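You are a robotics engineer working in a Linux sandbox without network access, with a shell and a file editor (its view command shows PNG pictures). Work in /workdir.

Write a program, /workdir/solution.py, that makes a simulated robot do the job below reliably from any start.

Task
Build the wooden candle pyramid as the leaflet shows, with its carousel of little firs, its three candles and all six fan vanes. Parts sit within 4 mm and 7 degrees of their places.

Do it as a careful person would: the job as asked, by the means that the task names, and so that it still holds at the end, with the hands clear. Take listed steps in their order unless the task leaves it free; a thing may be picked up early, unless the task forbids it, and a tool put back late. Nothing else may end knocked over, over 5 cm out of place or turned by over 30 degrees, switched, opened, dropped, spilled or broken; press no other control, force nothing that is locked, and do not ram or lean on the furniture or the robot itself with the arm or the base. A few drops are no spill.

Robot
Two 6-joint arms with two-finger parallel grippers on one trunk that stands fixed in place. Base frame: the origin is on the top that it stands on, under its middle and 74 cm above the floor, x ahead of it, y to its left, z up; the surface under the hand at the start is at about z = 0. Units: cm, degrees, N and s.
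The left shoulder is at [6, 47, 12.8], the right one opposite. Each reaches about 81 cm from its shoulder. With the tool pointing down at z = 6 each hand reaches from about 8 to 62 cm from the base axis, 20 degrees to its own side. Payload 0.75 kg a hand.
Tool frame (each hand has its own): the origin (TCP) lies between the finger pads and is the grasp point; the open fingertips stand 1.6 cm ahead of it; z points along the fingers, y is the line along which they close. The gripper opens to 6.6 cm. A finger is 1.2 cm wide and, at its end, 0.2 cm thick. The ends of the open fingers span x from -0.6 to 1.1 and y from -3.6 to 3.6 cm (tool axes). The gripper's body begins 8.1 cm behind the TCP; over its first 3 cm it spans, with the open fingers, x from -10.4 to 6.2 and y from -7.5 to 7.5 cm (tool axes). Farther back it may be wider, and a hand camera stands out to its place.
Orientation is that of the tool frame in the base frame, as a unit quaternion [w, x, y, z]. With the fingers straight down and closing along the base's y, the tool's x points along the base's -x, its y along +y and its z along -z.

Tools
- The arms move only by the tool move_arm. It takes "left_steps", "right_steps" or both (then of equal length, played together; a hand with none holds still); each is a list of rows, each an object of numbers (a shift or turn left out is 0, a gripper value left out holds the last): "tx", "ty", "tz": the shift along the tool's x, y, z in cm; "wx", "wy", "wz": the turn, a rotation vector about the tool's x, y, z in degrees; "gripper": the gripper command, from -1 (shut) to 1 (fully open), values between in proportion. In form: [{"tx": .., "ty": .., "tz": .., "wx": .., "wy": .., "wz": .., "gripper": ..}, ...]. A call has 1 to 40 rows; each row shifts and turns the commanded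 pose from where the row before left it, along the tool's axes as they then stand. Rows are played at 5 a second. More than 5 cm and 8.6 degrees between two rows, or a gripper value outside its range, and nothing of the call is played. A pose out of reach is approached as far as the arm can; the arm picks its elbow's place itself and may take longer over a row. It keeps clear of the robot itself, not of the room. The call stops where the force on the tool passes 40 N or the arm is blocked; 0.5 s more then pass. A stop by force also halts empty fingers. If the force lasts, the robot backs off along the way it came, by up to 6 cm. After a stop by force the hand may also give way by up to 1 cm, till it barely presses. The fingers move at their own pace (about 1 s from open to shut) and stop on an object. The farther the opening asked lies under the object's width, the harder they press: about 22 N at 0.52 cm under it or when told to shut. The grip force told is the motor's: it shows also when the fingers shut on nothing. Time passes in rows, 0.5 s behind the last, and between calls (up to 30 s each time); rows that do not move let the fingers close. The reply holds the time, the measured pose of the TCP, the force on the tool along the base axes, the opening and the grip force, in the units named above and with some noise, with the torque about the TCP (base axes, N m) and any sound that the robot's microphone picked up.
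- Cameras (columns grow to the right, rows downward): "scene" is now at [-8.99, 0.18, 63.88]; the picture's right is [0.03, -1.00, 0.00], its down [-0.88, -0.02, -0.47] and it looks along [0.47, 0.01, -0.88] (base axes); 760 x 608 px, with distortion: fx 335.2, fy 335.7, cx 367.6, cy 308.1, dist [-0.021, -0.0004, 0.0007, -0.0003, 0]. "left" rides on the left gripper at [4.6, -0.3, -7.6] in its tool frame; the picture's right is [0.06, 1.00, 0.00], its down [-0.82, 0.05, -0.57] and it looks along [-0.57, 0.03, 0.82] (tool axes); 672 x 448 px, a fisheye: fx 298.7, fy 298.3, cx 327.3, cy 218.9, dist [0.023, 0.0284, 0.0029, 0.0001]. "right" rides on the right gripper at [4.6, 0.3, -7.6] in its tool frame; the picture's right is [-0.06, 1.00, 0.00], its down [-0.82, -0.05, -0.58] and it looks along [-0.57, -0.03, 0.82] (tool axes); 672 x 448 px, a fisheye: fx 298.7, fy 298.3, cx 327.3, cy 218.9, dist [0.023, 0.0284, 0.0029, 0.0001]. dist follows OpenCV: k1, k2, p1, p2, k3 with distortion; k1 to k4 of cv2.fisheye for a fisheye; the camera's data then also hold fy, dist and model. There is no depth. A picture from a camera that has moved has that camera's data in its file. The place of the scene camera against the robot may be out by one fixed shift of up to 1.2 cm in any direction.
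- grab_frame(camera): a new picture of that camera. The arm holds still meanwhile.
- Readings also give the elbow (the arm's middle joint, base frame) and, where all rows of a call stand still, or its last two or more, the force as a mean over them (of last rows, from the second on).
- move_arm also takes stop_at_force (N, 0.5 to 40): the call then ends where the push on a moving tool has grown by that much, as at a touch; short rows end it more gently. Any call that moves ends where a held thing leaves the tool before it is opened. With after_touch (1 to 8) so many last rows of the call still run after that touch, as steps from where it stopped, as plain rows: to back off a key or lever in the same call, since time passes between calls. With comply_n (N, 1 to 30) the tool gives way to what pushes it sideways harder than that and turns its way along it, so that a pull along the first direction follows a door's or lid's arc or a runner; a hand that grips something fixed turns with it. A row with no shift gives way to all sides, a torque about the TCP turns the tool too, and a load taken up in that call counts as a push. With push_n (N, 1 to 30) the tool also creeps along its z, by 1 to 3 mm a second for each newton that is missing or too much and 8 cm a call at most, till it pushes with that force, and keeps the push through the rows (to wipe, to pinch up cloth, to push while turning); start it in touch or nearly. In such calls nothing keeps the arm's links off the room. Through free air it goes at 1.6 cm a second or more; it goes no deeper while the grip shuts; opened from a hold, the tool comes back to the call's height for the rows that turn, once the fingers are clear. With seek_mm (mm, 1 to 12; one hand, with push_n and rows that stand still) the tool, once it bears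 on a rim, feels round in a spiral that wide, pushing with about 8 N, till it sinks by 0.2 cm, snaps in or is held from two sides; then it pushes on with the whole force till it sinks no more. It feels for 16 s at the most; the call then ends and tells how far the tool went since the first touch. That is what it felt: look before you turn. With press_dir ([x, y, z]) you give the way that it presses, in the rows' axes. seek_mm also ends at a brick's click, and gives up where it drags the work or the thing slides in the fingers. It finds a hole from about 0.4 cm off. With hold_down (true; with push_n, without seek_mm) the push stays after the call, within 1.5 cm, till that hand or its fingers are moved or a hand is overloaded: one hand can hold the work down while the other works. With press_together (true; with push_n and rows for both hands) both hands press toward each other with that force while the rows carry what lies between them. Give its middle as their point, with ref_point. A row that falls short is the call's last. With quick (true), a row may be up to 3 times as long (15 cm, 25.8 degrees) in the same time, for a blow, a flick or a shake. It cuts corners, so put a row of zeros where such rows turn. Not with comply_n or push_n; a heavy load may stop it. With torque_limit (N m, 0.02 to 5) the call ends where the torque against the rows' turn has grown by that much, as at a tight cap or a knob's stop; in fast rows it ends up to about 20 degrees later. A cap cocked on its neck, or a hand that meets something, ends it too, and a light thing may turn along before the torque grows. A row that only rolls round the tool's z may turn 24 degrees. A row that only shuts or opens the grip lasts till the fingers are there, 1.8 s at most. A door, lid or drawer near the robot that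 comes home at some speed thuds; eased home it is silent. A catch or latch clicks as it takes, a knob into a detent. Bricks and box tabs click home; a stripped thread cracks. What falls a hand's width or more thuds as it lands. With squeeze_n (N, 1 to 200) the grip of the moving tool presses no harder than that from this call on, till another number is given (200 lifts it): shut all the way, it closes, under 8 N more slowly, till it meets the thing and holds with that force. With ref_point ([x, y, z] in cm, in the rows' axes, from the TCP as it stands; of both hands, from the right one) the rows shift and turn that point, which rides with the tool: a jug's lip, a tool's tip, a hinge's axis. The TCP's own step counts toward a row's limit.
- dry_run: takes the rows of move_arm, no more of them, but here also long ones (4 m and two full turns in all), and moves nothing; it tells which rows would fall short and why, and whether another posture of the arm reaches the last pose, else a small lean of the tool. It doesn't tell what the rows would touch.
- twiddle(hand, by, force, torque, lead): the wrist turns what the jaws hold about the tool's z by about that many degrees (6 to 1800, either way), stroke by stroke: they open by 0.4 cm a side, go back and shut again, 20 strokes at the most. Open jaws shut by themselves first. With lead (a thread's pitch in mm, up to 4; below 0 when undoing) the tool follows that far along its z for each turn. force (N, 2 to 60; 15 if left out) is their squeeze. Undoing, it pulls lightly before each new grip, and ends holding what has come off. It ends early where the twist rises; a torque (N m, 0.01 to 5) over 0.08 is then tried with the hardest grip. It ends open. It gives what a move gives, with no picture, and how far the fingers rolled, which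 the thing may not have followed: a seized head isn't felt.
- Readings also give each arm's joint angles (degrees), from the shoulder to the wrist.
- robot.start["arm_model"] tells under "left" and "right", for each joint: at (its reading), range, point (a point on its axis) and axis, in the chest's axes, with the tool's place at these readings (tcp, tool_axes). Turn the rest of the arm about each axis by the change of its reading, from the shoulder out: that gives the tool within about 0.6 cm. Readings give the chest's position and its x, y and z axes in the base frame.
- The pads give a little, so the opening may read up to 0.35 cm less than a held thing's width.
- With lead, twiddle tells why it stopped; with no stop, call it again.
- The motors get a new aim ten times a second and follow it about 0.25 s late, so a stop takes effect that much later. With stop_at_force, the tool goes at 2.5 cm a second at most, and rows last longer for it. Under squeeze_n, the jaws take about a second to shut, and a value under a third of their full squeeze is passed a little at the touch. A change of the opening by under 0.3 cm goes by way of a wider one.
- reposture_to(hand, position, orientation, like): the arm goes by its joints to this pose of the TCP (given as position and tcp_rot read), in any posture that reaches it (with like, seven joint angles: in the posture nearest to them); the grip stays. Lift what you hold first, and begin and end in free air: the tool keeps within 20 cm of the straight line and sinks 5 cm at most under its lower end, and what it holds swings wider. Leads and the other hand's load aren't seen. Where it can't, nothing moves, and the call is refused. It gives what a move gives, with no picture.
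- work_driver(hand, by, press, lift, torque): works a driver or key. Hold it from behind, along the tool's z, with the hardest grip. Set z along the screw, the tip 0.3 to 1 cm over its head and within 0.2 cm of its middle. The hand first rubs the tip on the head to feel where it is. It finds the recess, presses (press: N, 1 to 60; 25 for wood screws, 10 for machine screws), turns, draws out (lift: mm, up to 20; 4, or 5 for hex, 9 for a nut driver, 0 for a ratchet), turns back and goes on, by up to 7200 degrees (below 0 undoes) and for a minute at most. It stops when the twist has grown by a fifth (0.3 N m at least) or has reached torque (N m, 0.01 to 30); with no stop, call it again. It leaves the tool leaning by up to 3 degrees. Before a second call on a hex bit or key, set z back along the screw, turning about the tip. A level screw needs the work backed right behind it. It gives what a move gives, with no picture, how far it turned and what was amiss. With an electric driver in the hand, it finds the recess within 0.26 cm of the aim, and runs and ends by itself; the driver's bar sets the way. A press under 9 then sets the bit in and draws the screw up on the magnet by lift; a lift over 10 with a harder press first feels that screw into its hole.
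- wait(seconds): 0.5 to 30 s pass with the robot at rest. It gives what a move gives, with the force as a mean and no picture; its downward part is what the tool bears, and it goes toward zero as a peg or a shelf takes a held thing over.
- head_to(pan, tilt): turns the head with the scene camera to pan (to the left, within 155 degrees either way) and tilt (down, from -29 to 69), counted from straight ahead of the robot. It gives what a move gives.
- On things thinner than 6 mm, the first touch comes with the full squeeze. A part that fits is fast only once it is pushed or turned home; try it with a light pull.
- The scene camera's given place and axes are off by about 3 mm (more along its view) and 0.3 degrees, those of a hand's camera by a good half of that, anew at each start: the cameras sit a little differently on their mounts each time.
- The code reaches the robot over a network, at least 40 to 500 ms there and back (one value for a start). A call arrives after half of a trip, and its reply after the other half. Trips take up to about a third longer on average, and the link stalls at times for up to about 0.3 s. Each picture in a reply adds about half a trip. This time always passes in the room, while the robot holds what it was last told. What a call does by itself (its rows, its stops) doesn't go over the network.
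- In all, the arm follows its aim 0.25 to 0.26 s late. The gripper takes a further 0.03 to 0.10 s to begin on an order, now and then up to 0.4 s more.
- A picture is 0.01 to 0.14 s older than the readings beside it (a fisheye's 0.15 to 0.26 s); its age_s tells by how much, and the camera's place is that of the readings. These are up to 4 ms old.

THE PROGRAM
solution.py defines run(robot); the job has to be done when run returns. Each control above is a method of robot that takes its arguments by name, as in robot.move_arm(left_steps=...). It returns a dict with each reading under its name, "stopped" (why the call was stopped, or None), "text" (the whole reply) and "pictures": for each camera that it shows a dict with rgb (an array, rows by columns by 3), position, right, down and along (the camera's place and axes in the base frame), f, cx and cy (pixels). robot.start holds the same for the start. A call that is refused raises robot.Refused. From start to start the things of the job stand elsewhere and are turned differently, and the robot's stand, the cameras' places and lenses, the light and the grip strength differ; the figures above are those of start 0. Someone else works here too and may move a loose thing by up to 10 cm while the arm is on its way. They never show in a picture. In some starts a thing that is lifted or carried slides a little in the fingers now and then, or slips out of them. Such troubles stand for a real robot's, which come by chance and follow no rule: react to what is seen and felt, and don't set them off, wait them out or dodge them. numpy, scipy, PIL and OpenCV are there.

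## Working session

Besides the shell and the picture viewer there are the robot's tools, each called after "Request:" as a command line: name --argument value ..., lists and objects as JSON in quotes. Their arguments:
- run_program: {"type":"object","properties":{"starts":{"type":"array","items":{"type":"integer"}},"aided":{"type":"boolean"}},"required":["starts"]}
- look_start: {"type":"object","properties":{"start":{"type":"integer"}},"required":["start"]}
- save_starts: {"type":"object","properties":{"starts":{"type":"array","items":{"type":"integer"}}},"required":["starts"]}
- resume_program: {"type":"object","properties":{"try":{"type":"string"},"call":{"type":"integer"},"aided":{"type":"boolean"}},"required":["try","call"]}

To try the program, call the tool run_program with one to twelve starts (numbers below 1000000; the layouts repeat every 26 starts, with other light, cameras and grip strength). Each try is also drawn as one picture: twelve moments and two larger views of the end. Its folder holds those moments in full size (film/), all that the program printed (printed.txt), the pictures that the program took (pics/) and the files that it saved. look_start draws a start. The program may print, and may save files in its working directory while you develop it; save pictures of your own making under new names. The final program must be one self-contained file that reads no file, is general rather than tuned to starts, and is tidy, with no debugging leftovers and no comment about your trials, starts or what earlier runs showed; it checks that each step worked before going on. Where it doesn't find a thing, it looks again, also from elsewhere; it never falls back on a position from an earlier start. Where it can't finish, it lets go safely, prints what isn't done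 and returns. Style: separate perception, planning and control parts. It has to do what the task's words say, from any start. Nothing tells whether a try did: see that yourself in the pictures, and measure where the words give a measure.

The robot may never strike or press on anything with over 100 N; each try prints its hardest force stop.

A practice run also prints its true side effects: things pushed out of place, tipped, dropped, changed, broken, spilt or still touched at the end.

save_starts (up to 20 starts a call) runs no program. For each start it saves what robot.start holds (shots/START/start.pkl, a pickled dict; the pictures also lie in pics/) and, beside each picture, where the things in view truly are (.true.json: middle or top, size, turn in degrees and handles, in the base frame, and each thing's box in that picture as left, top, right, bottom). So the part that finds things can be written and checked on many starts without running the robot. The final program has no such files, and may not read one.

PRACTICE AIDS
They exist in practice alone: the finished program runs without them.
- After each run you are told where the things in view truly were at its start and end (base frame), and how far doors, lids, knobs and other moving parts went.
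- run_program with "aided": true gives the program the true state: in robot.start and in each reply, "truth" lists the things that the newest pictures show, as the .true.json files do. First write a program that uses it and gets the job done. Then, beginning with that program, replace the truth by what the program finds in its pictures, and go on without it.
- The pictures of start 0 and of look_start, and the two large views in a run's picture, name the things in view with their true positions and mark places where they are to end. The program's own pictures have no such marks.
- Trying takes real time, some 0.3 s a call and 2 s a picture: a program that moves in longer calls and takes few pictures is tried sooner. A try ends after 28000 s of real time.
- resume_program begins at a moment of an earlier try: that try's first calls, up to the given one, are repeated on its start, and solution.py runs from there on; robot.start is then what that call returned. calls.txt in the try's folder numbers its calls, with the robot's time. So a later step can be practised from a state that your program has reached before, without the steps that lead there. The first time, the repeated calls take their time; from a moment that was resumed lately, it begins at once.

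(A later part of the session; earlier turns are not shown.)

```bash
cd /workdir; cat src/30_view.py
```

```text
# ======================================================================================
# Perception 3: pictures, and fitting shapes to their edges
# ======================================================================================

EDGE_NOISE = 0.7        # px, of one edge sample
EDGE_SPACING = 3.0      # px between the samples along an edge


class View:
    """One picture with its lens, the chain that places it, and the things that it may show."""

    def __init__(self, picture, chain, trim=None):
        self.rgb = np.asarray(picture['rgb'])
        self.smooth = cv2.GaussianBlur(self.rgb.astype(np.float32), (0, 0), 0.6)
        self.white = white_of(self.rgb)
        self.focal = np.array([picture['f'], picture.get('fy', picture['f'])], float)
        self.centre = np.array([picture['cx'], picture['cy']], float)
        self.dist = np.asarray(picture.get('dist', np.zeros(5)), float)
        self.fisheye = picture.get('model') == 'fisheye'
        self.size = np.array(self.rgb.shape[1::-1])
        self.chain, self.trim = chain, trim     # the trim is the link that is this picture's own
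        self.things = {}        # thing -> (shape, chain) at the time of the picture

    @property
    def pose(self):
        return chain_pose(self.chain)

    def add(self, thing):
        self.things[thing] = thing.shape, thing.chain

    def lens(self, local):
        """Pixels of points that are given in the camera's axes."""
        k = self.dist
        if self.fisheye:
            radius = np.maximum(np.hypot(local[:, 0], local[:, 1]), 1e-9)
            theta = np.arctan2(radius, local[:, 2])
            t = theta ** 2
            bent = theta * (1 + t * (k[0] + t * (k[1] + t * (k[2] + t * k[3]))))
            return local[:, :2] * (bent / radius)[:, None] * self.focal + self.centre
        a, b = np.clip(local[:, :2] / np.maximum(local[:, 2:], 1e-3), -2.5, 2.5).T
        t = a * a + b * b
        gain = 1 + t * (k[0] + t * (k[1] + t * k[4]))
        flat = np.c_[a * gain + 2 * k[2] * a * b + k[3] * (t + 2 * a * a),
                     b * gain + k[2] * (t + 2 * b * b) + 2 * k[3] * a * b]
        return flat * self.focal + self.centre

    def project(self, points):
        return self.lens(apply(inverse(self.pose), np.atleast_2d(points)))

    def rays(self, pixels):
        """The directions in the room along which these pixels look."""
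        pixels = np.atleast_2d(np.asarray(pixels, float))
        flat = (pixels - self.centre) / self.focal
        for _ in range(8):
            if self.fisheye:
                theta = np.linalg.norm(flat, axis=1, keepdims=True)
                local = np.c_[flat * np.sinc(theta / np.pi), np.cos(theta)]
            else:
                local = np.c_[flat, np.ones(len(flat))]
            flat = flat + 0.85 * (pixels - self.lens(local)) / self.focal
        return unit(local) @ self.pose[:3, :3].T

    def on_level(self, pixels, z):
        """Where these pixels' rays meet the level plane at height z."""
        eye, rays = self.pose[:3, 3], self.rays(pixels)
        return eye + rays * ((z - eye[2]) / np.minimum(rays[:, 2:], -1e-3))

    def inside(self, pixels, border=4):
        within = ((pixels > border) & (pixels < self.size - 1 - border)).all(1)
        if self.fisheye:
            within &= np.linalg.norm(pixels - self.centre, axis=1) < 0.5 * self.size[0] - border
        return within

    def colours(self, pixels):
        """Colours at an array (rows, columns, 2) of pixel positions."""
        return cv2.remap(self.smooth, pixels.astype(np.float32), None, cv2.INTER_LINEAR,
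                         borderMode=cv2.BORDER_REPLICATE)

    def unhidden(self, points, owner=None, ignored=()):
        """Which points in the room lie in the picture with nothing known before them."""
        eye = self.pose[:3, 3]
        seen = self.inside(self.project(points))
        for thing, (shape, chain) in self.things.items():
            if seen.any() and thing not in ignored:
                back = inverse(chain_pose(chain))
                grow = -0.01 if thing is owner else thing.halo
                seen[seen] = ~shape.hides(apply(back, eye), apply(back, points[seen]), grow)
        return seen


class Outline:
    """The edges of one thing as one view should show them."""

    def __init__(self, view, thing):
        self.view, self.thing = view, thing
        shape, self.chain = view.things[thing]
        place, camera = chain_pose(self.chain), view.pose
        points, tangents, outward, paints = shape.edges_from(apply(inverse(place), camera[:3, 3]))
        points = apply(place, points)
        local = apply(inverse(camera), points)
        pixels = view.lens(local)
        slopes = np.stack([(view.lens(local + 0.01 * axis) - pixels) / 0.01
                           for axis in camera[:3, :3]], axis=2)
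        along = np.einsum('nij,nj->ni', slopes, tangents @ place[:3, :3].T)
        share = np.minimum(np.linalg.norm(along, axis=1) / EDGE_SPACING, 1)
        keep = np.diff(np.floor(np.cumsum(share)), prepend=0) > 0
        keep[keep] = view.unhidden(points[keep], thing)
        normals = unit(along[keep] @ [[0, 1], [-1, 0]])
        slopes, outward = slopes[keep], outward[keep] @ place[:3, :3].T
        normals[np.einsum('ni,nij,nj->n', normals, slopes, outward) < 0] *= -1
        self.points, self.pixels, self.normals = points[keep], pixels[keep], normals
        self.paints, self.crease = paints[keep], ~outward.any(1)
        self.slopes = np.einsum('ni,nij->nj', normals, slopes)

    def __len__(self):
        return len(self.points)

    def evidence(self, reach, shift=(0, 0)):
        """Offsets along the normals, with the contrast and an edge's likelihood at each."""
        offsets = np.arange(-reach - 2, reach + 2.1, 0.5)
        spots = self.pixels[:, None] + shift + offsets[:, None] * self.normals[:, None]
        aside = (self.normals @ [[0, 1], [-1, 0]])[:, None]
        strip = sum(self.view.colours(spots + s * aside) for s in (-1, 0, 1)) / 3
        inner, outer = strip[:, :-8], strip[:, 8:]
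        change = strip[:, 5:-3] - strip[:, 3:-5]
        contrast = np.linalg.norm(change, axis=2)
        relative = contrast / (strip[:, 4:-4].mean(2) + 40)
        likely = relative ** 2 / (relative ** 2 + 0.045 ** 2)
        hole = self.paints == HOLE
        likely[hole] *= change[hole].sum(2) > 0
        own = paint_match(inner / self.view.white, self.paints[:, None])
        other = paint_match(outer / self.view.white, self.paints[:, None])
        fits = np.where(self.crease[:, None], 0.7 * np.minimum(own, other), own * (1 - 0.3 * other))
        likely[~hole] *= 0.15 + 0.85 * fits[~hole]
        return offsets[4:-4], contrast, likely

    def candidates(self, reach):
        """For each sample, the offsets of the edges near it and their likelihoods."""
        offsets, contrast, likely = self.evidence(reach + 0.5)
        before, here, after = contrast[:, :-2], contrast[:, 1:-1], contrast[:, 2:]
        peak = (here >= before) & (here > after)
        strongest = maximum_filter1d(here, 11, axis=1)
        fine = 0.25 * (before - after) / np.minimum(before - 2 * here + after, -1e-6)
        return (offsets[1:-1] + np.where(peak, fine, 0),
                likely[:, 1:-1] * peak * np.sqrt(here / (strongest + 1e-6)))

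    def jacobian(self, links):
        """How each sample moves along its normal when the free links are nudged."""
        result = np.zeros((len(self), 6 * len(links)))
        for chain, sign in ((self.chain, 1), (self.view.chain, -1)):
            frame = np.eye(4)
            for link in chain:
                frame = frame @ link.pose
                if link in links:
                    i = 6 * links.index(link)
                    lever = np.cross(self.points - frame[:3, 3], self.slopes) * RAD
                    result[:, i:i + 3] += sign * self.slopes @ frame[:3, :3]
                    result[:, i + 3:i + 6] += sign * lever @ frame[:3, :3]
        return result

    def support(self):
        """From 0 to 1: how well the picture bears out the outline where it is now."""
        if len(self) < 6:
            return 0.0
        offsets, likely = self.candidates(2)
        best = (likely * np.exp(-0.5 * (offsets / 1.0) ** 2)).max(1)
        return float(np.average(best, weights=np.where(self.crease, 0.2, 1)))


def fit(sights, links, reaches=(6, 3, 2)):
    """Adjust the links till the outlines of the sights (view, thing) lie on edges.

    Returns the information matrix of the result, priors included.
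    """
    prior = block_diag(*[link.info for link in links])
    info = prior
    for reach in reaches:
        outlines = [o for o in (Outline(*sight) for sight in sights) if len(o)]
        if not outlines:
            break
        offsets, likely = map(np.vstack, zip(*[o.candidates(reach) for o in outlines]))
        jacobian = np.vstack([o.jacobian(links) for o in outlines])
        strain = np.concatenate([step_between(link.mean, link.pose) for link in links])
        step = np.zeros(len(strain))
        for width in np.geomspace(0.6 * reach, max(0.2 * reach, 0.6), 8):
            misses = offsets - (jacobian @ step)[:, None]
            votes = likely * np.exp(-0.5 * (misses / width) ** 2)
            total = votes.sum(1) + 1e-9
            weighted = jacobian.T * (total / (total + 0.15) / max(EDGE_NOISE, 0.5 * width) ** 2)
            info = prior + weighted @ jacobian
            pull = weighted @ ((votes * offsets).sum(1) / total)
            step = np.linalg.solve(info, pull - prior @ strain)
        for link, own in zip(links, step.reshape(-1, 6)):
            link.pose = nudged(link.pose, own)
    return info


def slide_search(sights, reach):
    """The shift in the picture, of up to reach px, that lays these outlines best on edges."""
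    outlines = [Outline(*sight) for sight in sights]
    view = sights[0][0]
    pixels, normals, paints = (np.concatenate([getattr(o, name)[~o.crease] for o in outlines])
                               for name in ('pixels', 'normals', 'paints'))
    if len(pixels) < 8:
        return np.zeros(2), 0.0
    few = slice(None, None, len(pixels) // 150 + 1)
    pixels, normals, paints = pixels[few, None], normals[few, None], paints[few, None]

    def scores(shifts, gap):
        inner = view.colours(pixels + shifts - gap * normals)
        outer = view.colours(pixels + shifts + gap * normals)
        relative = np.linalg.norm(outer - inner, axis=2) / ((inner + outer).mean(2) / 2 + 40)
        edge = relative ** 2 / (relative ** 2 + 0.12 ** 2)
        own = paint_match(inner / view.white, paints)
        other = paint_match(outer / view.white, paints)
        fits = np.where(paints == HOLE, (outer - inner).sum(2) > 0, own * (1 - 0.3 * other))
        return (edge * (0.15 + 0.85 * fits)).mean(0)

    best = np.zeros(2)
    for span, pitch in ((reach, max(2.0, reach / 12)), (max(2.0, reach / 12), 1.0)):
        steps = np.arange(-np.ceil(span / pitch), np.ceil(span / pitch) + 1) * pitch
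        shifts = best + np.array(list(product(steps, steps)))
        score = scores(shifts, max(1.3, 0.8 * pitch))
        best = shifts[np.argmax(score * (1 - 0.1 * (shifts ** 2).sum(1) / reach ** 2))]
    return best, float(score.max())


def capture(sights, links, reach):
    """Bring outlines that are up to reach px off near enough to their edges for a fit."""
    shift, score = slide_search(sights, reach)
    if score > 0:
        outlines = [Outline(*sight) for sight in sights]
        jacobian = np.vstack([o.jacobian(links) for o in outlines])
        wanted = np.concatenate([o.normals @ shift for o in outlines])
        weight = 10 / len(wanted)
        prior = block_diag(*[link.info for link in links])
        step = np.linalg.solve(prior + weight * jacobian.T @ jacobian, weight * jacobian.T @ wanted)
        for link, own in zip(links, step.reshape(-1, 6)):
            link.pose = nudged(link.pose, own)
    return score
```

```bash
cd /workdir; cat src/40_world.py src/80_job.py
```

```text
# ======================================================================================
# Perception 5: the world as the cameras have shown it
# ======================================================================================

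TRIM_SPREAD = (0.15, 0.15, 0.15, 0.3, 0.3, 0.3)     # what calibration leaves of a hand's error
SEEN = 0.3                                          # the least support of a thing that is there
GOOD = 0.52                                         # the support of a thing that is well fitted
EVERYTHING = (MAT, BASE, *RACKS, YOKE, HUB, FIR, VANE, PILLAR, SPINDLE, DISC, CANDLE)


def camera_pose(picture):
    axes = np.column_stack([picture['right'], picture['down'], picture['along']])
    return pose(picture['position'], Rotation.from_matrix(axes).as_matrix())


def lineage(thing):
    """A thing and the things that bear it."""
    return [thing] + lineage(thing.host) if isinstance(thing, Thing) else []


def turns(thing):
    return bool(thing.socket and thing.socket.turns)


def is_held(thing):
    return bool(thing.host) and not isinstance(thing.host, Thing)


def support(sights):
    """From 0 to 1: how well the pictures bear out these sights (view, thing); SEEN if hidden."""
    outlines = [o for o in (Outline(*sight) for sight in sights) if len(o) > 5]
    return SEEN + sum((o.support() - SEEN) * len(o) for o in outlines) / max(sum(map(len, outlines)), 25)


def appraise(sights):
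    """How much edge these sights explain beyond chance, and those that are poorly borne out."""
    marks = [(len(o), o.support()) for o in (Outline(*sight) for sight in sights)]
    return (sum(count * (mark - SEEN) for count, mark in marks if count > 5),
            [sight for sight, (count, mark) in zip(sights, marks) if count > 20 and mark < GOOD])


def snapshot(links):
    return {link: (link.pose, link.mean) for link in links}


def restore(state):
    for link in state:
        link.pose, link.mean = state[link]


def exposure(view, thing):
    """The share of a thing that a view should show."""
    return view.unhidden(thing.sample, ignored=[thing]).mean()


class World:
    """All known things, and how far the pyramid has got."""

    def __init__(self):
        self.things = [Thing(TRUNK, np.eye(4))]

    def of(self, *kinds):
        return [thing for thing in self.things if thing.kind in kinds]

    def on(self, *hosts):
        return [thing for thing in self.things if thing.host in hosts]

    def built(self, *kinds):
        return [thing for thing in self.of(*kinds) if lineage(thing)[-1].kind is BASE]

    def spare(self, *kinds):
        return [thing for thing in self.of(*kinds) if thing not in self.built(*kinds)]

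    def empty_sockets(self, kind):
        return [(host, socket) for host in self.things for socket in host.kind.sockets
                if socket.kind is kind and not any(thing.socket is socket for thing in self.things)]

    def vacancies(self, kind):
        """The pyramid's empty sockets for a kind, as (host, socket)."""
        return [(host, socket) for host, socket in self.empty_sockets(kind)
                if lineage(host)[-1].kind is BASE]

    def to_do(self):
        """The kinds that the pyramid still lacks, in the leaflet's order."""
        return [kind for kind, count in LEAFLET.items() if len(self.built(kind)) < count]

    def missing(self, kind):
        return LEAFLET.get(kind, 1) - len(self.of(kind))

    def forget(self, thing):
        self.things = [other for other in self.things if thing not in lineage(other)]


class Measurement:
    """Fits things, all that bears them, and the cameras, to views of one moment."""

    def __init__(self, world, views, things):
        self.world, self.views, self.things = world, views, things
        self.family = list(dict.fromkeys(member for thing in things for member in lineage(thing)))
        self.riders = [thing for thing in world.on(*filter(turns, self.family))]
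        self.frame = [thing for thing in self.family if thing not in self.riders]
        self.trims = [view.trim for view in views]
        self.links = [thing.link for thing in self.frame] + self.trims
        self.all_links = self.links + [thing.link for thing in self.riders]
        self.sights = list(product(views, self.frame + self.riders))

    def aim(self, view, reach):
        """Lay a view on the things that stand still."""
        still = dict.fromkeys(self.world.of(BASE, MAT, *RACKS) + [
            thing for thing in self.frame if thing.host and not is_held(thing)])
        capture(list(product([view], still)), [view.trim], reach)
        fit(list(product([view], still)), [view.trim], (5, 3))

    def refine(self):
        fit(list(product(self.views, self.frame)), self.links, (6, 3))
        if self.riders:
            fit(self.sights, self.links, (8, 4))
        fit(self.sights, self.all_links, (3, 2))

    def spins(self, rotor):
        """The turns of the disc or the hub at which its holes and its parts seem to be."""
        riders = {thing.socket: thing for thing in self.world.on(rotor)}
        angles = np.arange(0, rotor.kind.symmetry, 1.5) - rotor.kind.symmetry / 2
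        places, scores = np.array([rotor.pose @ turn(angle * Z) for angle in angles]), 0
        for view in self.views:
            search = Search(view)
            for socket in rotor.kind.sockets:
                mark, paint = ((socket.kind.shape.middle, socket.kind.paint)
                               if socket in riders else ((socket.travel + 0.1) * Z, HOLE))
                points = (places @ socket.pose @ pose(mark))[:, :3, 3]
                column, row = np.clip(view.project(points).round().astype(int), 0, view.size - 1).T
                scores += (search.match(paint)[row, column] - 0.5) * view.unhidden(points, rotor, riders.values())
        scores = gaussian_filter1d(scores, 1.5, mode='wrap') - np.abs(angles) / 150
        peaks = np.nonzero(scores == maximum_filter1d(scores, 9, mode='wrap'))[0]
        return angles[peaks[np.argsort(-scores[peaks])[:4]]]

    def doubts(self, view, thing):
        """Tries out, one at each turn, the reasons why a view may not bear a thing out."""
        thing = thing.host if thing in self.riders else thing
        link, own = thing.link, [(view, member) for member in [thing] + self.riders * turns(thing)]
        if turns(thing):
            for spin in (-6, 6, *self.spins(thing)):
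                link.pose, link.mean = link.pose @ turn(spin * Z), link.mean @ turn(spin * Z)
                yield
        elif thing in self.things:
            for swivel in (0, -7, 7, -15, 15, -26, 26) if is_held(thing) else (0,):
                link.pose, link.mean = pivot(PADS[:3, 3], swivel * Y) @ (link.pose, link.mean)
                yield capture(own, [link], 22)
        for trim in self.trims if is_held(thing) else [view.trim]:
            yield capture(own, [trim], 20)

    def run(self, reach):
        for view in self.views:
            self.aim(view, reach)
        for thing in self.things:
            if not thing.host and thing.kind is not BASE:
                capture([(self.views[0], thing)], [thing.link], reach)
        self.refine()
        (merit, poor), best, tried = appraise(self.sights), snapshot(self.all_links), set()
        while untried := [sight for sight in poor if self.subject(sight) not in tried]:
            sight, start = untried[0], best
            tried.add(self.subject(sight))
            for _ in self.doubts(*sight):
                self.refine()
                result = appraise(self.sights)
                if result[0] > merit + 5:
                    (merit, poor), best = result, snapshot(self.all_links)
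                if self.subject(sight) not in map(self.subject, poor):
                    break
                restore(start)
            restore(best)
        self.adopt()

    def subject(self, sight):
        view, thing = sight
        return thing.host if thing in self.riders else thing if turns(thing) else sight

    def adopt(self):
        """Expect each thing where it is now, in so far as it is free to move."""
        for thing in self.frame:
            link = thing.link
            if is_held(thing):
                slid = step_between(PADS, link.pose @ inverse(link.mean) @ PADS) * (1, 0, 1, 0, 1, 0)
                link.mean = nudged(PADS, slid) @ inverse(PADS) @ link.mean
            elif turns(thing):
                link.mean = nearest_twin(link.mean, link.pose, ROUND)
            elif not thing.host:
                link.mean = link.pose


class Eyes:
    """Takes pictures and keeps the world up to date with them."""

    def __init__(self, robot, arms, world):
        self.robot, self.arms, self.world = robot, arms, world
        self.head_error = Link(np.eye(4), (0.7, 0.7, 0.7, 0.3, 0.3, 0.3))

    def look(self, arm=None):
        """A new view from an arm's camera, or from the head's."""
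        name = arm.side if arm else 'scene'
        reply = self.robot.grab_frame(camera=name)
        picture = reply['pictures'][name]
        self.arms[0].readings.update(reply)
        if arm:
            trim, before = Link(np.eye(4), TRIM_SPREAD), arm.trim
            trim.pose, arm.trim = before.pose, trim
            view = View(picture, arm.chain + [arm.mount], trim)
        else:
            trim = Link(np.eye(4), 0.2 * np.array(TRIM_SPREAD))
            view = View(picture, [Link(camera_pose(picture)), self.head_error, trim], trim)
        for thing in self.world.things + self.arms:
            view.add(thing)
        return view

    def discover(self, view, kinds=EVERYTHING):
        """Search a view for those things of these kinds that the world still lacks."""
        search = Search(view)
        for kind in kinds:
            for place in self.world.empty_sockets(kind):
                if self.world.missing(kind) > 0 and search.accept(part := seated(*place), 0.95):
                    self.world.things.append(part)
            if self.world.missing(kind) > 0:
                self.world.things += (search.find_mat() if kind is MAT else
                                      search.find_racked(kind) if kind in RACKS else
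                                      search.find(kind, self.world.missing(kind)))

    def landmarks(self):
        return self.world.of(BASE, YOKE, HUB, MAT, *RACKS)

    def register(self, arm, view, first):
        """Lay a hand's view on the landmarks; its first view also sets its offsets and its mount."""
        offsets, sights = arm.kin.offsets, [(view, thing) for thing in self.landmarks()]
        if first:
            capture([(view, arm)], [arm.mount], 14)
            fit([(view, arm)], [arm.mount], (6, 4, 2))
        before, results = snapshot(offsets), []
        for roll in (0, -4, 4, -8, 8) if first else (0, -3, 3):
            restore(before)
            offsets[5].pose = offsets[5].pose @ turn(roll * Z)
            capture(sights, offsets, 50 if first else 26)
            fit(sights, offsets, (10, 6, 3))
            results.append((support(sights), snapshot(offsets), arm.pose))
        score, fitted, hand = max(results, key=lambda result: result[0])
        restore(fitted if first and score > SEEN else before)
        if score > SEEN:
            view.trim.pose = view.trim.pose @ inverse(arm.pose) @ hand
        return score > SEEN

    def calibrate(self, views):
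        """Adjust the joints' offsets, the cameras and the landmarks to all these views at once."""
        links = [thing.link for thing in self.landmarks()] + [view.trim for view in views]
        sights = [(view, thing) for view in views for thing in self.landmarks()]
        for arm in self.arms:
            links += arm.kin.offsets + [arm.kin.foot, arm.mount]
            sights += [(view, arm) for view in views if arm.mount in view.chain][:2]
        fit(sights, links + [self.head_error], (4, 3, 2))
        for arm in self.arms:
            arm.kin.adopt_offsets()
        for thing in self.landmarks():
            thing.link.mean = thing.link.pose

    def discord(self, view):
        """How much a view is at odds with the calibration; above 1, it is not to be trusted."""
        strain = np.linalg.norm(step_between(np.eye(4), view.trim.pose) / TRIM_SPREAD)
        return strain / 5 + 9 * (support([(view, thing) for thing in self.landmarks()]) < SEEN)

    def measure(self, views, things, reach=12):
        """Refine the poses of things in views of one moment; gives their supports."""
        Measurement(self.world, views, things).run(reach)
        return [support([(view, thing) for view in views]) for thing in things]

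    def confirm(self, view, thing):
        """Find a thing again in a view, in whatever way and place it now lies there."""
        before = snapshot([other.link for other in self.world.things])
        self.measure([view], [thing], 14 if view.fisheye else 5)
        del view.things[thing]
        search = Search(view)
        score = search.judge(thing, search.evidence(thing.kind))
        if not thing.socket and score < 1.35:
            for other in search.find(thing.kind):
                del view.things[other]
                if search.scores[other] > score + 0.3 * (thing.kind not in LEAFLET):
                    score = search.scores[other]
                    alike = 180 if thing.kind in RACKS else thing.kind.symmetry
                    thing.put(nearest_twin(other.pose, thing.pose, alike), other.spread)
        view.add(thing)
        seen = self.measure([view], [thing], 4)[0]
        if score > 0.6 or seen > (SEEN if thing.socket else GOOD):
            return True
        restore(before)
        return False

    def review(self, view, doubtful=()):
        """Follow moved things, find new and doubtful ones afresh, and give those that seem gone."""
        for thing in doubtful:
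            if exposure(view, thing) > 0.7:
                self.world.forget(thing)
                del view.things[thing]
        sights = [(view, thing) for thing in self.landmarks()]
        capture(sights, [view.trim], 8)
        fit(sights, [view.trim])
        gone = [thing for thing in self.world.of(BASE, *RACKS, *LEAFLET)
                if not is_held(thing) and exposure(view, thing) > 0.7
                and support([(view, thing)]) < SEEN and not self.confirm(view, thing)]
        self.discover(view)
        return gone
# ======================================================================================
# Control 3: the job
# ======================================================================================

HEAD_VIEWS = ((12, 58), (45, 55), (-30, 55))        # pan and tilt
SEARCH_SPOTS = {'left': ((45, 38), (48, 15), (25, 25), (20, 5)),
                'right': ((45, -25), (52, -3), (25, -20), (20, 0))}
PATIENCE = 10           # tries without progress after which the job is given up


class Builder:
    def __init__(self, robot):
        self.robot, readings = robot, dict(robot.start)
        self.arms = [Arm(robot, side, readings) for side in PARKS]
        self.world = World()
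        self.eyes = Eyes(robot, self.arms, self.world)
        self.planner = Planner(self.arms, self.world)
        self.hands = Hands(self.arms, self.world, self.eyes, self.planner)

    def head_views(self):
        for pan, tilt in HEAD_VIEWS:
            self.robot.head_to(pan=pan, tilt=tilt)
            yield self.eyes.look()

    def views(self):
        """Views of the table: the head's with the hands clear, and then the hands' own."""
        self.hands.park(*self.arms)
        yield from self.head_views()
        for arm in self.arms:
            for spot in SEARCH_SPOTS[arm.side]:
                if view := self.hands.peek(arm, np.array([[*spot, 0.5]]), (34, 40)):
                    yield view
            self.hands.park(arm)

    def prepare(self):
        """Take the arms out of the picture, survey the table and calibrate the arms on it."""
        for arm in self.arms:
            raised = shifted(arm.pose, max(PARKS[arm.side][2] - arm.pose[2, 3], 0) * Z)
            arm.travel([arm.kin.limited(arm.kin.solve(hand))
                        for hand in (raised, self.hands.parking(arm))])
        for survey in self.head_views():
            self.eyes.discover(survey)
            if self.world.of(BASE):
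                break
        else:
            raise Setback('the base is not found')
        views = [survey]
        for arm in self.arms:
            views += self.calibrate(arm, views)
        for thing in self.world.of(*LEAFLET):
            if not thing.host and thing not in self.eyes.landmarks():
                self.world.forget(thing)    # the calibrated head will place it better

    def calibrate(self, arm, others):
        """Calibrate an arm on views of its own, together with other views; gives its own."""
        views = []
        for joints in self.planner.calibration_poses(arm, 5):
            if self.hands.can_go(arm, arm.kin.forward(joints)):
                view = self.eyes.look(arm)
                if self.eyes.register(arm, view, first=not views):
                    views.append(view)
                    self.eyes.calibrate(others + views)
        self.hands.park(arm)
        while len(views) >= 3:
            worst = max(views, key=self.eyes.discord)
            if self.eyes.discord(worst) < 1:
                return views
            views.remove(worst)
            self.eyes.calibrate(others + views)
        raise Setback(f'the {arm.side} hand does not see the base well')

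    def inspect(self):
        """See whether all is in its place, and look on from elsewhere while a part is not found."""
        for view in self.views():
            for thing in self.eyes.review(view):
                if thing in self.world.built(*LEAFLET):
                    self.hands.examine(thing)
            if not any(map(self.world.missing, LEAFLET)):
                break

    def choose(self, kind):
        """The next move for a kind of part; while there is none, the parts are looked for afresh."""
        views = self.views()
        while not (move := self.world.spare(kind) and self.planner.next_move(kind)):
            if not (view := next(views, None)):
                raise Setback(f'no {kind.name} is found that can be taken')
            self.eyes.review(view, doubtful=self.world.spare(kind))
        return move

    def advance(self, setbacks):
        """Take the next step of the leaflet, or what leads up to it."""
        kind, held = self.world.to_do()[0], self.world.on(*self.arms)
        if held:
            return self.hands.deliver(held[0], shelve=held[0].kind is not kind or setbacks % 3 == 0)
        move = self.choose(kind)
        self.hands.pick(move)
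        self.hands.deliver(move.part)

    def build(self):
        """Go through the leaflet for as long as there is progress."""
        tries = setbacks = most = 0
        while tries < PATIENCE:
            tries += 1
            try:
                if setbacks or not most or not self.world.to_do():
                    self.hands.disengage()
                    self.inspect()
                if not self.world.to_do():
                    return
                self.advance(setbacks)
            except Setback as setback:
                print('Setback:', setback)
                setbacks += 1
            if len(self.world.built(*LEAFLET)) > most:
                tries, setbacks, most = 0, 0, len(self.world.built(*LEAFLET))

    def stand_down(self):
        """Lay down whatever is held, and take the hands clear."""
        self.hands.disengage()
        for part in self.world.on(*self.arms):
            self.hands.deliver(part, shelve=True)
        self.hands.park(*self.arms)


def persevere(step, tries=4):
    """Repeat a step until it passes without a setback; tells whether it did."""
    for _ in range(tries):
        try:
            step()
            return True
        except Setback as setback:
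            print('Setback:', setback)
    return False


def run(robot):
    builder = Builder(robot)
    if persevere(builder.prepare):
        builder.build()
    persevere(builder.stand_down)
    lacking = [f'{LEAFLET[kind] - len(builder.world.built(kind))} x {kind.name}'
               for kind in builder.world.to_do()]
    print('Not fitted: ' + ', '.join(lacking) if lacking else 'The pyramid is built.')
```

```bash
cd /workdir; cat src/50_plan.py
```

```text
# ======================================================================================
# Planning: free space, grasps, vantage points and routes
# ======================================================================================

STANDOFF = 4.0          # how far back along the fingers the hand waits before and after a grip
HOVER = 1.5             # how far a carried part clears its socket or the table
OPEN = 6.6
GAZE = unit((-0.26, 0, 1))      # where a hand's camera sees past its fingers, in the tool's axes
PITCHES = (-90, -70, -50, -40, -30, -20, -10, 0, 10, 20, 30, 38, 45, 51, 56, 70, 90, 110)
ENTERED = 0.4           # how far a part has to be in for its socket to guide it
RELAY_COST = 9.0        # of laying a part down in between, against the costs of moves


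def finger_tips(width):
    return FINGER_TIPS + np.sign(FINGER_TIPS[:, 1:2]) * (width / 2 - 1) * Y


@lru_cache(maxsize=None)
def hand_probes(width):
    """Points on the hand, beginning with the dense ones on the fingertips."""
    coarse = hand_shape(width).surface(1.2)
    return np.vstack([finger_tips(width), coarse[coarse[:, 2] <= -1.5]])


def arm_points(arm, joints, width):
    """Points on the hand and then on the forearm at these true joint angles."""
    stages = arm.kin.stages(joints)
    elbow = np.linalg.multi_dot(stages[:3])
    hand = elbow @ np.linalg.multi_dot(stages[3:])
    return np.vstack([apply(hand, hand_probes(round(width, 1))), apply(elbow, FOREARM)])


def guard_gap(kin, joints, width):
    """How far the hand, as the robot reads it, is from being stopped short of its arm's foot."""
    points = apply(kin.forward(joints - kin.bias), hand_probes(round(width, 1)))
    beside = np.linalg.norm((points - kin.shoulder)[:, :2], axis=1) - 11.1
    return np.maximum(beside, points[:, 2] - 9.3).min()


FINGER_TIPS = np.array([point for point in hand_shape(2).surface(0.4) if point[2] > -1.5])
FOREARM = np.array([polar(3.2, a, z) for a in range(0, 360, 40) for z in range(-2, 31, 2)])


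class Space:
    """The room that one arm has between the things, the table and the other arm."""

    def __init__(self, world, arms, arm, without=(), extra=()):
        self.arm = arm
        self.load = np.reshape([apply(part.link.pose, part.kind.cloud) for part in world.on(arm)], (-1, 3))
        things = [thing for thing in world.things
                  if thing not in without and thing.host is not arm and thing.kind is not MAT]
        clouds = [thing.cloud for thing in things]
        self.bodies = [(thing.shape, inverse(thing.pose)) for thing in things]
        self.bounds = np.array([(cloud.min(0) - 1, cloud.max(0) + 1) for cloud in clouds])
        clouds += [arm_points(other, other.joints, other.width) for other in arms
                   if other is not arm and other not in without]
        self.tree = cKDTree(np.vstack(clouds + list(extra)), balanced_tree=False)

    def gaps(self, points, most):
        return np.minimum(self.tree.query(points, distance_upper_bound=most)[0],
                          np.minimum(points[:, 2] + 0.15, most))

    def clearance(self, joints, width, most=3.0):
        """The gaps round the fingertips and round the rest of the arm."""
        gaps = self.gaps(arm_points(self.arm, joints, width), most + 0.5)
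        tips = len(FINGER_TIPS)
        return gaps[:tips].min() - 0.08, min(gaps[tips:].min() - 0.5, guard_gap(self.arm.kin, joints, width))

    def tip_gap(self, hand, width):
        """The exact gap round the fingertips; negative where they would press into something."""
        tips = apply(hand, finger_tips(width))
        close = ((tips.max(0) > self.bounds[:, 0]) & (tips.min(0) < self.bounds[:, 1])).all(1)
        return min([tips[:, 2].min() + 0.07] + [shape.distances(apply(back, tips)).min()
                                                for shape, back in compress(self.bodies, close)])

    def crowding(self, stops):
        """A cost for passing these stops (hand pose, opening), infinite if one collides."""
        cost = 0
        for hand, width in stops:
            tips = self.tip_gap(hand, width)
            if tips < -0.1 or (body := self.clearance(self.arm.kin.solve(hand), width)[1]) < -0.1:
                return np.inf
            cost = max(cost, 1.5 * max(1 - tips / 0.6, 0) ** 2 + 2 * max(1 - body / 2.2, 0) ** 2
                       + 60 * max(0.15 - min(tips, body), 0))
        return cost

    def route(self, goal, width):
        """Postures to pass on the way to a goal; None if it is barred."""
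        router = Router(self, goal, width)
        return router.plain(2.5) or router.plain(1.2) or router.winding(1.0)

    def escape(self):
        """If the arm touches something, the posture at the end of the roomiest short way out."""
        start = self.arm.joints
        router = Router(self, start, self.arm.width)
        if router.room(start) > 0.1:
            return []
        return [max(router.exits(start)[1:12],
                    key=lambda end: sum(map(router.room, np.linspace(start, end, 10))))]


class Router:
    """Finds a way between two postures that keeps a margin, which is less near tight ends."""

    def __init__(self, space, goal, width):
        self.space, self.kin, self.width = space, space.arm.kin, width
        self.start, self.goal = space.arm.joints, goal
        self.ends = [(self.kin.forward(joints)[:3, 3], self.room(joints))
                     for joints in (self.start, goal)]

    def room(self, joints, most=3.0):
        load = apply(self.kin.forward(joints), self.space.load)
        return min(*self.space.clearance(joints, self.width, most),
                   self.space.gaps(load, most + 0.1).min(initial=9) - 0.1)

    def free(self, a, b, margin):
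        for joints in between(self.kin, a, b, 1.5, 5):
            place = self.kin.forward(joints)[:3, 3]
            needs = [min(0.7 * gap, gap - 0.1) + 0.15 * max(np.linalg.norm(place - end) - 3, 0)
                     for end, gap in self.ends]
            if self.room(joints, margin + 0.01) < min(margin, *needs):
                return False
        return True

    def exits(self, joints):
        """An end of the way, and postures above and behind it."""
        end = self.kin.forward(joints)
        inward = unit((self.kin.shoulder - end[:3, 3]) * (1, 1, 0))
        shifts = [rise * Z + way for rise in (0, 4, 9, 15, 22)
                  for way in (0 * Z, -6 * end[:3, 2], 8 * inward, 16 * inward)]
        return [joints] + [self.kin.limited(self.kin.solve(shifted(end, shift))) for shift in shifts[1:]]

    def plain(self, margin):
        """The shortest way that leaves by one exit and arrives by another."""
        firsts, lasts = self.exits(self.start), self.exits(self.goal)
        leaves = lru_cache(None)(lambda i: self.free(self.start, firsts[i], margin))
        arrives = lru_cache(None)(lambda j: self.free(self.goal, lasts[j], margin))
        ways = {(i, j): [first] * (i > 0) + [last] * (j > 0) + [self.goal]
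                for i, first in enumerate(firsts) for j, last in enumerate(lasts)}
        for i, j in sorted(ways, key=lambda pair: effort(self.start, *ways[pair])):
            if leaves(i) and arrives(j) and self.free(lasts[j], firsts[i], margin):
                return ways[i, j]
        return None

    def winding(self, margin):
        """A way found by growing random branches from both ends until they meet."""
        rng, trees = np.random.default_rng(0), ([[self.start]], [[self.goal]])
        for side in (0, 1) * 250:
            branch = trees[side][rng.integers(len(trees[side]))]
            step = rng.normal((0, -5, 0, 0, 0, 0), (10, 8, 12, 18, 18, 35)) * rng.uniform(0.3, 1.5)
            joints = self.kin.limited(branch[-1] + step)
            if self.free(branch[-1], joints, margin):
                trees[side].append(branch + [joints])
                other = min(trees[1 - side], key=lambda way: effort(way[-1], joints))
                if self.free(joints, other[-1], margin):
                    return self.straightened((branch + [joints] + other[::-1])[::1 - 2 * side], margin)
        return None

    def straightened(self, way, margin):
        """The postures of a way after its first one, without those that can be skipped."""
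        if len(way) < 3:
            return way[1:]
        reached = next((i for i in range(len(way) - 1, 1, -1) if self.free(way[0], way[i], margin)), 1)
        return [way[reached]] + self.straightened(way[reached:], margin)


def effort(*postures):
    """About how many rows it takes to pass through these postures."""
    return (np.linalg.norm(np.diff(postures, axis=0) * (0.2, 0.2, 0.14, 0.1, 0.1, 0.11), axis=1) + 2).sum()


def duration(kin, a, b, shift=4.2, angle=7.5):
    """How many steps of at most this shift and turn lead from one posture to another."""
    hands = [kin.forward(joints) for joints in np.linspace(a, b, 4)]
    steps = np.array([step_between(*pair) for pair in zip(hands, hands[1:])])
    return max(3 * np.linalg.norm(steps[:, :3], axis=1).max() / shift,
               3 * np.linalg.norm(steps[:, 3:], axis=1).max() / angle, np.abs(b - a).max() / (1.5 * angle))


def between(kin, a, b, shift, angle):
    return np.linspace(a, b, int(np.ceil(duration(kin, a, b, shift, angle))) + 1)[1:]


def backed(hand, distance=STANDOFF):
    return hand @ pose(-distance * Z)


def parting_width(width):
    """The opening with which the fingers leave a part of this width."""
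    return min(width + 0.8, OPEN)


def approach_width(width):
    return min(width + 1.1, OPEN)


def viewing_width(width):
    return min(width + 3.0, OPEN)


class Holds:
    """Ways to hold a kind of part. Each is a row of hand poses that its symmetry makes alike."""

    def __init__(self, kind, grasps, widths, costs):
        self.grasps = kind.twins @ np.array(grasps)[:, None]
        self.widths, self.costs = widths, np.array(costs)


@lru_cache(maxsize=None)
def holds_of(kind):
    rows = []
    for grip in kind.grips:
        for pitch, spin in product(PITCHES, grip.spins):
            grasp = grip.frame @ turn(spin * Z) @ turn((180 - pitch) * Y) @ pose(-grip.pad)
            body = apply(inverse(grasp), np.vstack([kind.cloud, *kind.shape.corners]))
            gaps = hand_shape(grip.width).distances(body)
            to_bulges = gaps[np.abs(body[:, 1]) > grip.width / 2 + 0.25].min(initial=0.5)
            if to_bulges > 0.18 and gaps[body[:, 2] < -1.5].min(initial=1) > 0.25:
                rows.append((grasp, grip.width, grip.cost + 0.5 * ((pitch - grip.pitch) / 50) ** 2
                             + 12 * (0.5 - to_bulges) ** 2))
    return Holds(kind, *zip(*rows))


def present_hold(part, leeway=0.0):
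    """The hold in which a part is now; within some leeway, it may be let go short of its seat."""
    lifts = np.arange(0, leeway + 0.01, 0.2)
    return Holds(part.kind, [pose(lift * Z) @ inverse(part.link.pose) for lift in lifts],
                 [part.host.width + PAD_GIVE] * len(lifts), 5 * lifts)


class End:
    """One end of a move: a part's pose there, and what each hold of it costs one arm.

    The costs begin with the arm's strain; the crowding is added only where it is asked for.
    """

    def __init__(self, space, holds, where, host=None, socket=None, cost=0.0, picking=False):
        self.space, self.holds, self.where, self.picking = space, holds, where, picking
        self.host, self.socket = host, socket
        self.rise = (socket.travel if socket else 0) + HOVER
        self.hands = hands = where @ holds.grasps
        self.costs = np.full(hands.shape[:2], np.inf)
        down = hands[..., 2, 2] < 0.1
        self.costs[down] = cost + hands[down][:, 2, 1] ** 2 + np.maximum.reduce([
            space.arm.kin.strain(stop[down])
            for stop in (hands, backed(hands), pose(self.rise * Z) @ hands)])
        self.checked = np.zeros(self.costs.shape, bool)

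    def hand(self, hold):
        return self.hands[hold, self.costs[hold].argmin()]

    def final(self, hold):
        """Whether the cheapest hand pose of a hold has its crowding in; else it gets it now."""
        index = hold, self.costs[hold].argmin()
        if self.checked[index] or np.isinf(self.costs[index]):
            return True
        hand, width = self.hands[index], self.holds.widths[hold]
        passing = approach_width(width) if self.picking else parting_width(width)
        stops = [(hand, passing), (backed(hand, 1.5), passing),
                 (backed(hand), viewing_width(width) if self.picking else passing)]
        stops += [(shifted(hand, z * Z), width) for z in np.arange(self.rise, 0.5, -3)]
        self.costs[index] += self.space.crowding(stops)
        self.checked[index] = True
        return False


class Move:
    """Taking a part with one hand at a start, unless it is held, and setting it down at a goal."""

    def __init__(self, part, ends, hold, cost):
        self.part, self.ends, self.cost = part, ends, cost
        self.start, self.goal = ends[0], ends[-1]
        self.arm, self.width = self.goal.space.arm, self.goal.holds.widths[hold]
        self.hands = [end.hand(hold) for end in ends]


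def least_costs(stages):
    """For each hold, a lower bound of the cost of passing one end out of each stage."""
    return stages[0][0].holds.costs + sum(
        np.min([end.costs.min(1) for end in ends], axis=0) for ends in stages)


def cheapest(part, *stages):
    """The cheapest move through one end out of each stage; None if there is none."""
    while True:
        costs = least_costs(stages)
        hold = costs.argmin()
        if np.isinf(costs[hold]):
            return None
        chosen = [min(ends, key=lambda end: end.costs[hold].min()) for ends in stages]
        if all(end.final(hold) for end in chosen):
            return Move(part, chosen, hold, costs[hold])


def best(moves):
    return min(filter(None, moves), key=lambda move: move.cost, default=None)


def takings(part):
    """The (pose, cost) in which a part may be taken: shutting fingers cant or roll a lying one."""
    where = part.pose
    if part.socket or where[2, 2] > 0.95:
        return [(where, 0)]
    if part.kind.symmetry != ROUND:
        return [(where @ pivot(2 * Z, cant * X), (cant / 20) ** 2) for cant in (0, 14, 28, -14, -28)]
    where = where @ turn(heading(where[2]) * Z)
    return [(where @ pose(way * Y), 5 * abs(way)) for way in (0, 0.4, -0.4)]


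def laid_down(kind):
    """How a part rests when it is laid down, and the (pose, cost) from which it gets there."""
    if kind is VANE:
        return kind.rests[0], [
            (pose(height * Z, rot(pitch * Y) @ rot(roll * X)), cost) for roll, pitch, height, cost in (
                (-31, 9.3, 0.3, 0), (-5, 6.5, 0.2, 0), (-55, 2, 0.4, 0.5), (-118, -9.5, 3.5, 4))]
    rest = kind.rests[-1 if kind is FIR else 0]
    return rest, [(shifted(rest, 0.1 * Z), 0)] + [(pose(0.1 * Z), 3)] * (kind in (FIR, CANDLE))


def just_over_table(part, where):
    """A held part's pose, moved up or down until it or a fingertip barely clears the table."""
    tips = apply(inverse(part.link.pose), finger_tips(parting_width(part.host.width)))
    return shifted(where, (0.1 - apply(where, np.vstack([part.kind.cloud, tips]))[:, 2].min()) * Z)


def hidden_share(arm, hand, spots, screens):
    """The share of some points that screens or the fingers hide from a hand's camera."""
    eye = apply(hand, arm.mount.pose[:3, 3])
    return np.any([shape.hides(apply(back, eye), apply(back, spots))
                   for shape, back in screens + [(hand_shape(OPEN), inverse(hand))]], axis=0).mean()


def roomy(space, options):
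    """Of options (cost, hand pose), the hand poses with ample room round them, cheapest first."""
    return (hand for _, hand in sorted(options, key=lambda option: option[0])
            if min(space.clearance(space.arm.kin.solve(hand), OPEN, 4)) > 3)


class Planner:
    """Chooses who takes which part in what way to where, and from where it is watched."""

    def __init__(self, arms, world):
        self.arms, self.world = arms, world
        self.failed = []        # hand poses that have not worked out

    def space(self, arm, without=(), extra=()):
        return Space(self.world, self.arms, arm, without, extra)

    def space_beside(self, helper, move):
        """The room that the idle arm has while the other one is at the ends of a move."""
        return self.space(helper, [move.arm], [
            arm_points(move.arm, move.arm.kin.solve(stop), OPEN)
            for end, hand in zip(move.ends, move.hands)
            for stop in (hand, backed(hand), shifted(hand, (end.rise + 2) * Z))])

    def wary(self, ends):
        """The ends, with a cost added for hand poses like those that have failed."""
        for end, failed in product(ends, self.failed):
            apart = np.linalg.norm(end.hands[..., :3, :] - failed[:3], axis=-2)
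            end.costs += 2 * (apart[..., 3] < STANDOFF + 2) * np.maximum(1 - 2 * apart[..., :3].max(-1), 0)
        return ends

    def starts(self, arm, part):
        """The ends at which an arm may take a part."""
        space, holds = self.space(arm, [part, *self.arms]), holds_of(part.kind)
        ends = [End(space, holds, where, part.host, part.socket, cost, picking=True)
                for where, cost in takings(part)]
        for end in ends:
            swings = np.abs(arm.kin.solve(backed(end.hands)) - arm.joints).max(-1)
            end.costs += 0.3 * np.minimum(swings / 15, 1) + swings / 500
        return self.wary(ends)

    def goals(self, arm, kind, holds):
        """For each vacant socket, the ends at which an arm may set a kind of part into it."""
        space, ends = self.space(arm, self.arms), []
        for host, socket in self.world.vacancies(kind):
            home = host.pose @ socket.pose
            if socket.turns:
                home = nearest_twin(home, turn(socket.kind.symmetry / 2 * Z), ROUND)
            ends.append(self.wary([End(space, holds, home @ turn(spin * Z), host, socket, abs(spin) / 20)
                                   for spin in (range(-60, 60, 10) if socket.turns else (0,))]))
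        return ends

    def next_move(self, kind, parts=None):
        """The best move for one of these parts, leaving the others the sockets that they need."""
        spare = self.world.spare(kind)
        goals = {arm: self.goals(arm, kind, holds_of(kind)) for arm in self.arms}
        starts = {(arm, part): self.starts(arm, part) for arm in self.arms for part in spare}
        table = [[best(cheapest(part, starts[arm, part], goals[arm][i]) for arm in self.arms)
                  for i in range(len(self.world.vacancies(kind)))] for part in spare]
        pairs = linear_sum_assignment([[min(move.cost, RELAY_COST) if move else RELAY_COST + 1
                                        for move in row] for row in table])
        parts = parts or spare
        direct = best(table[i][j] for i, j in zip(*pairs) if spare[i] in parts)
        if direct and direct.cost < RELAY_COST:
            return direct
        return best([direct, *islice(filter(None, (self.relay(part, starts, goals) for part in parts)), 1)])

    def free_spots(self, part, count=120):
        """Places and headings on the table, spread evenly, where a part has room to lie."""
        rest = laid_down(part.kind)[0]
        others = np.vstack([thing.cloud for thing in self.world.things
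                            if not is_held(thing) and thing.kind is not MAT])
        tree = cKDTree(others[:, :2])
        outline = apply(rest, part.kind.cloud[::len(part.kind.cloud) // 25] - part.shape.middle)
        outline -= rest[:3, 3]
        spots = [pose((x, y, 0), rot((yaw + 7 * x + 3 * y) * Z))
                 for x, y, yaw in product(range(8, 52, 3), range(-30, 52, 3), range(0, 360, 45))]
        spots = [spot @ pose(-apply(rest, part.shape.middle) * (1, 1, 0)) for spot in spots
                 if tree.query(apply(spot, outline)[:, :2])[0].min() > 2.8]
        order = np.random.default_rng(0).permutation(len(spots))
        middle = [i for i in order if abs(spots[i][1, 3]) < 16][:count // 2]
        return [spots[i] for i in dict.fromkeys([*middle, *order])][:count]

    def relay(self, part, starts, goals):
        """A move that lays a part down where and how it can be taken on to its socket."""
        kind = part.kind
        rest, releases = laid_down(kind)
        spaces = {arm: self.space(arm, [part, *self.arms]) for arm in self.arms}
        if part.host in self.arms:
            firsts = [(part.host, present_hold(part), [])]
            releases = [(just_over_table(part, where), cost) for where, cost in releases]
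        else:
            firsts = [(arm, holds_of(kind), [starts[arm, part]]) for arm in self.arms
                      if cheapest(part, starts[arm, part])]
        options = []
        for spot in self.free_spots(part) if firsts else ():
            there = [stages + [[End(spaces[arm], holds, spot @ where, cost=cost)
                                for where, cost in releases]] for arm, holds, stages in firsts]
            onward = [[[End(spaces[arm], holds_of(kind), spot @ rest, picking=True)],
                       sum(goals[arm], [])] for arm in self.arms]
            options.append((there, onward))

        def bound(legs):
            return sum(min(least_costs(stages).min() for stages in leg) for leg in legs)

        found = []
        while options and len(found) < 4:
            options.sort(key=bound)
            legs = options.pop(0)
            if np.isinf(bound(legs)):
                break
            moves = [best(cheapest(part, *stages) for stages in leg) for leg in legs]
            if all(moves):
                moves[0].cost += 2 * moves[1].cost + RELAY_COST / 2
                found.append(moves[0])
        return best(found)

    def delivery(self, part, shelve):
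        """The move that sets a held part down: in a socket, unless told to shelve it on the table."""
        leeway = min([0.6] + [socket.travel - ENTERED for _, socket in self.world.vacancies(part.kind)])
        sockets = sum(self.goals(part.host, part.kind, present_hold(part, leeway)), [])
        for end in sockets:
            end.costs += 3 * (end.socket is not part.meant_for)
        if sockets and not shelve and (move := cheapest(part, sockets)):
            return move
        goals = {arm: self.goals(arm, part.kind, holds_of(part.kind)) for arm in self.arms}
        return sockets and self.relay(part, {}, goals) or self.unloading(part)

    def unloading(self, part):
        """A move that sets a held part on the table, turned as nearly as may be as it will rest."""
        space, holds = self.space(part.host, self.arms), present_hold(part)
        rest, ends = laid_down(part.kind)[0], []
        slope = rotvec(swing(part.pose[2, :3], rest[2, :3]))
        for spot, share in product(self.free_spots(part, 40), (0, 0.3, 0.6, 1)):
            where = just_over_table(part, spot @ rest @ turn(share * slope))
            ends.append(End(space, holds, where, cost=10 * share))
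        return ends and cheapest(part, ends)

    def vantages(self, arm, target, distances, pitches, rolls=(0,)):
        """The reachable hand poses from which an arm's camera has a point in clear view."""
        outward = heading(target - arm.kin.shoulder)
        hands = np.array([
            pose(target, rot((outward + yaw) * Z) @ rot((180 - pitch) * Y) @ rot(roll * X))
            @ pose(-arm.mount.pose[:3, 3] - distance * GAZE)
            for yaw, pitch, roll, distance in product(range(-75, 76, 15), pitches, rolls, distances)])
        costs = arm.kin.strain(hands)
        return [(cost, hand) for cost, hand in zip(costs, hands) if cost < 0.8]

    def calibration_poses(self, arm, count):
        """Postures, as unlike as may be, in which the hand's camera sees the base."""
        space, target = self.space(arm), self.world.of(BASE)[0].middle
        options = [arm.kin.solve(hand) for aside in (-10 * Y, 10 * Y) for _, hand
                   in self.vantages(arm, target + aside, (28, 36), (0, 20, 40), (-12, 12))]
        options = [joints for joints in options
                   if joints[2] > 30 and abs(joints[3]) < 65 and min(space.clearance(joints, OPEN, 6)) > 5]
        chosen = sorted(options, key=lambda joints: np.abs(joints[[3, 5]]).sum())[:1]
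        while len(chosen) < min(count, len(options)):
            chosen.append(max(options, key=lambda joints: min(
                np.linalg.norm((joints - other) * (2, 2, 2, 1, 1, 0.5)) for other in chosen)))
        return sorted(chosen, key=lambda joints: joints[5])

    def screens(self, subject):
        """What may hide a subject, as (shape, the room's pose in its axes)."""
        return [(thing.shape, inverse(thing.pose)) for thing in self.world.things
                if thing is not subject and thing.kind is not MAT]

    def lookouts(self, arm, spots, distances, subject=None):
        """Hand poses in free air from which an arm's camera sees these points, best first."""
        screens = self.screens(subject)
        return roomy(self.space(arm), [
            (cost + 4 * hidden_share(arm, hand, spots, screens), hand)
            for cost, hand in self.vantages(arm, spots.mean(0), distances, (0, 20, 40, 58))])

    def watch_poses(self, helper, move):
        """Where the idle hand is out of a move's way and sees its end from another side, best first."""
        worker, part, goal = move.arm, move.part, move.goal
        hovering, working = shifted(goal.where, goal.rise * Z), shifted(move.hands[-1], goal.rise * Z)
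        gate, cloud = hovering[:3, 3] - HOVER * Z, part.kind.cloud
        spots = np.vstack([apply(hovering, cloud[np.argsort(np.linalg.norm(cloud, axis=1))[:240:12]]),
                           [gate + polar(1, a, 0.1) for a in range(0, 360, 20)]])
        screens = self.screens(part) + [(hand_shape(round(move.width, 1)), inverse(working))]
        busy_ray = unit(gate - apply(working, worker.mount.pose[:3, 3]))
        options = []
        for cost, hand in self.vantages(helper, gate, (18, 23, 29, 36), (25, 42, 58)) + [
                (-0.5, helper.pose)]:
            ray = gate - apply(hand, helper.mount.pose[:3, 3])
            if angle_between(hand[:3, :3] @ GAZE, ray) < 14:
                options.append((0.5 * cost + 2 * hidden_share(helper, hand, spots, screens)
                                - 1.2 * (unit(ray[:2]) @ working[:2, 1]) ** 2
                                + (unit(ray) @ busy_ray) ** 2 + np.linalg.norm(ray) / 25, hand))
        return roomy(self.space_beside(helper, move), options)
```

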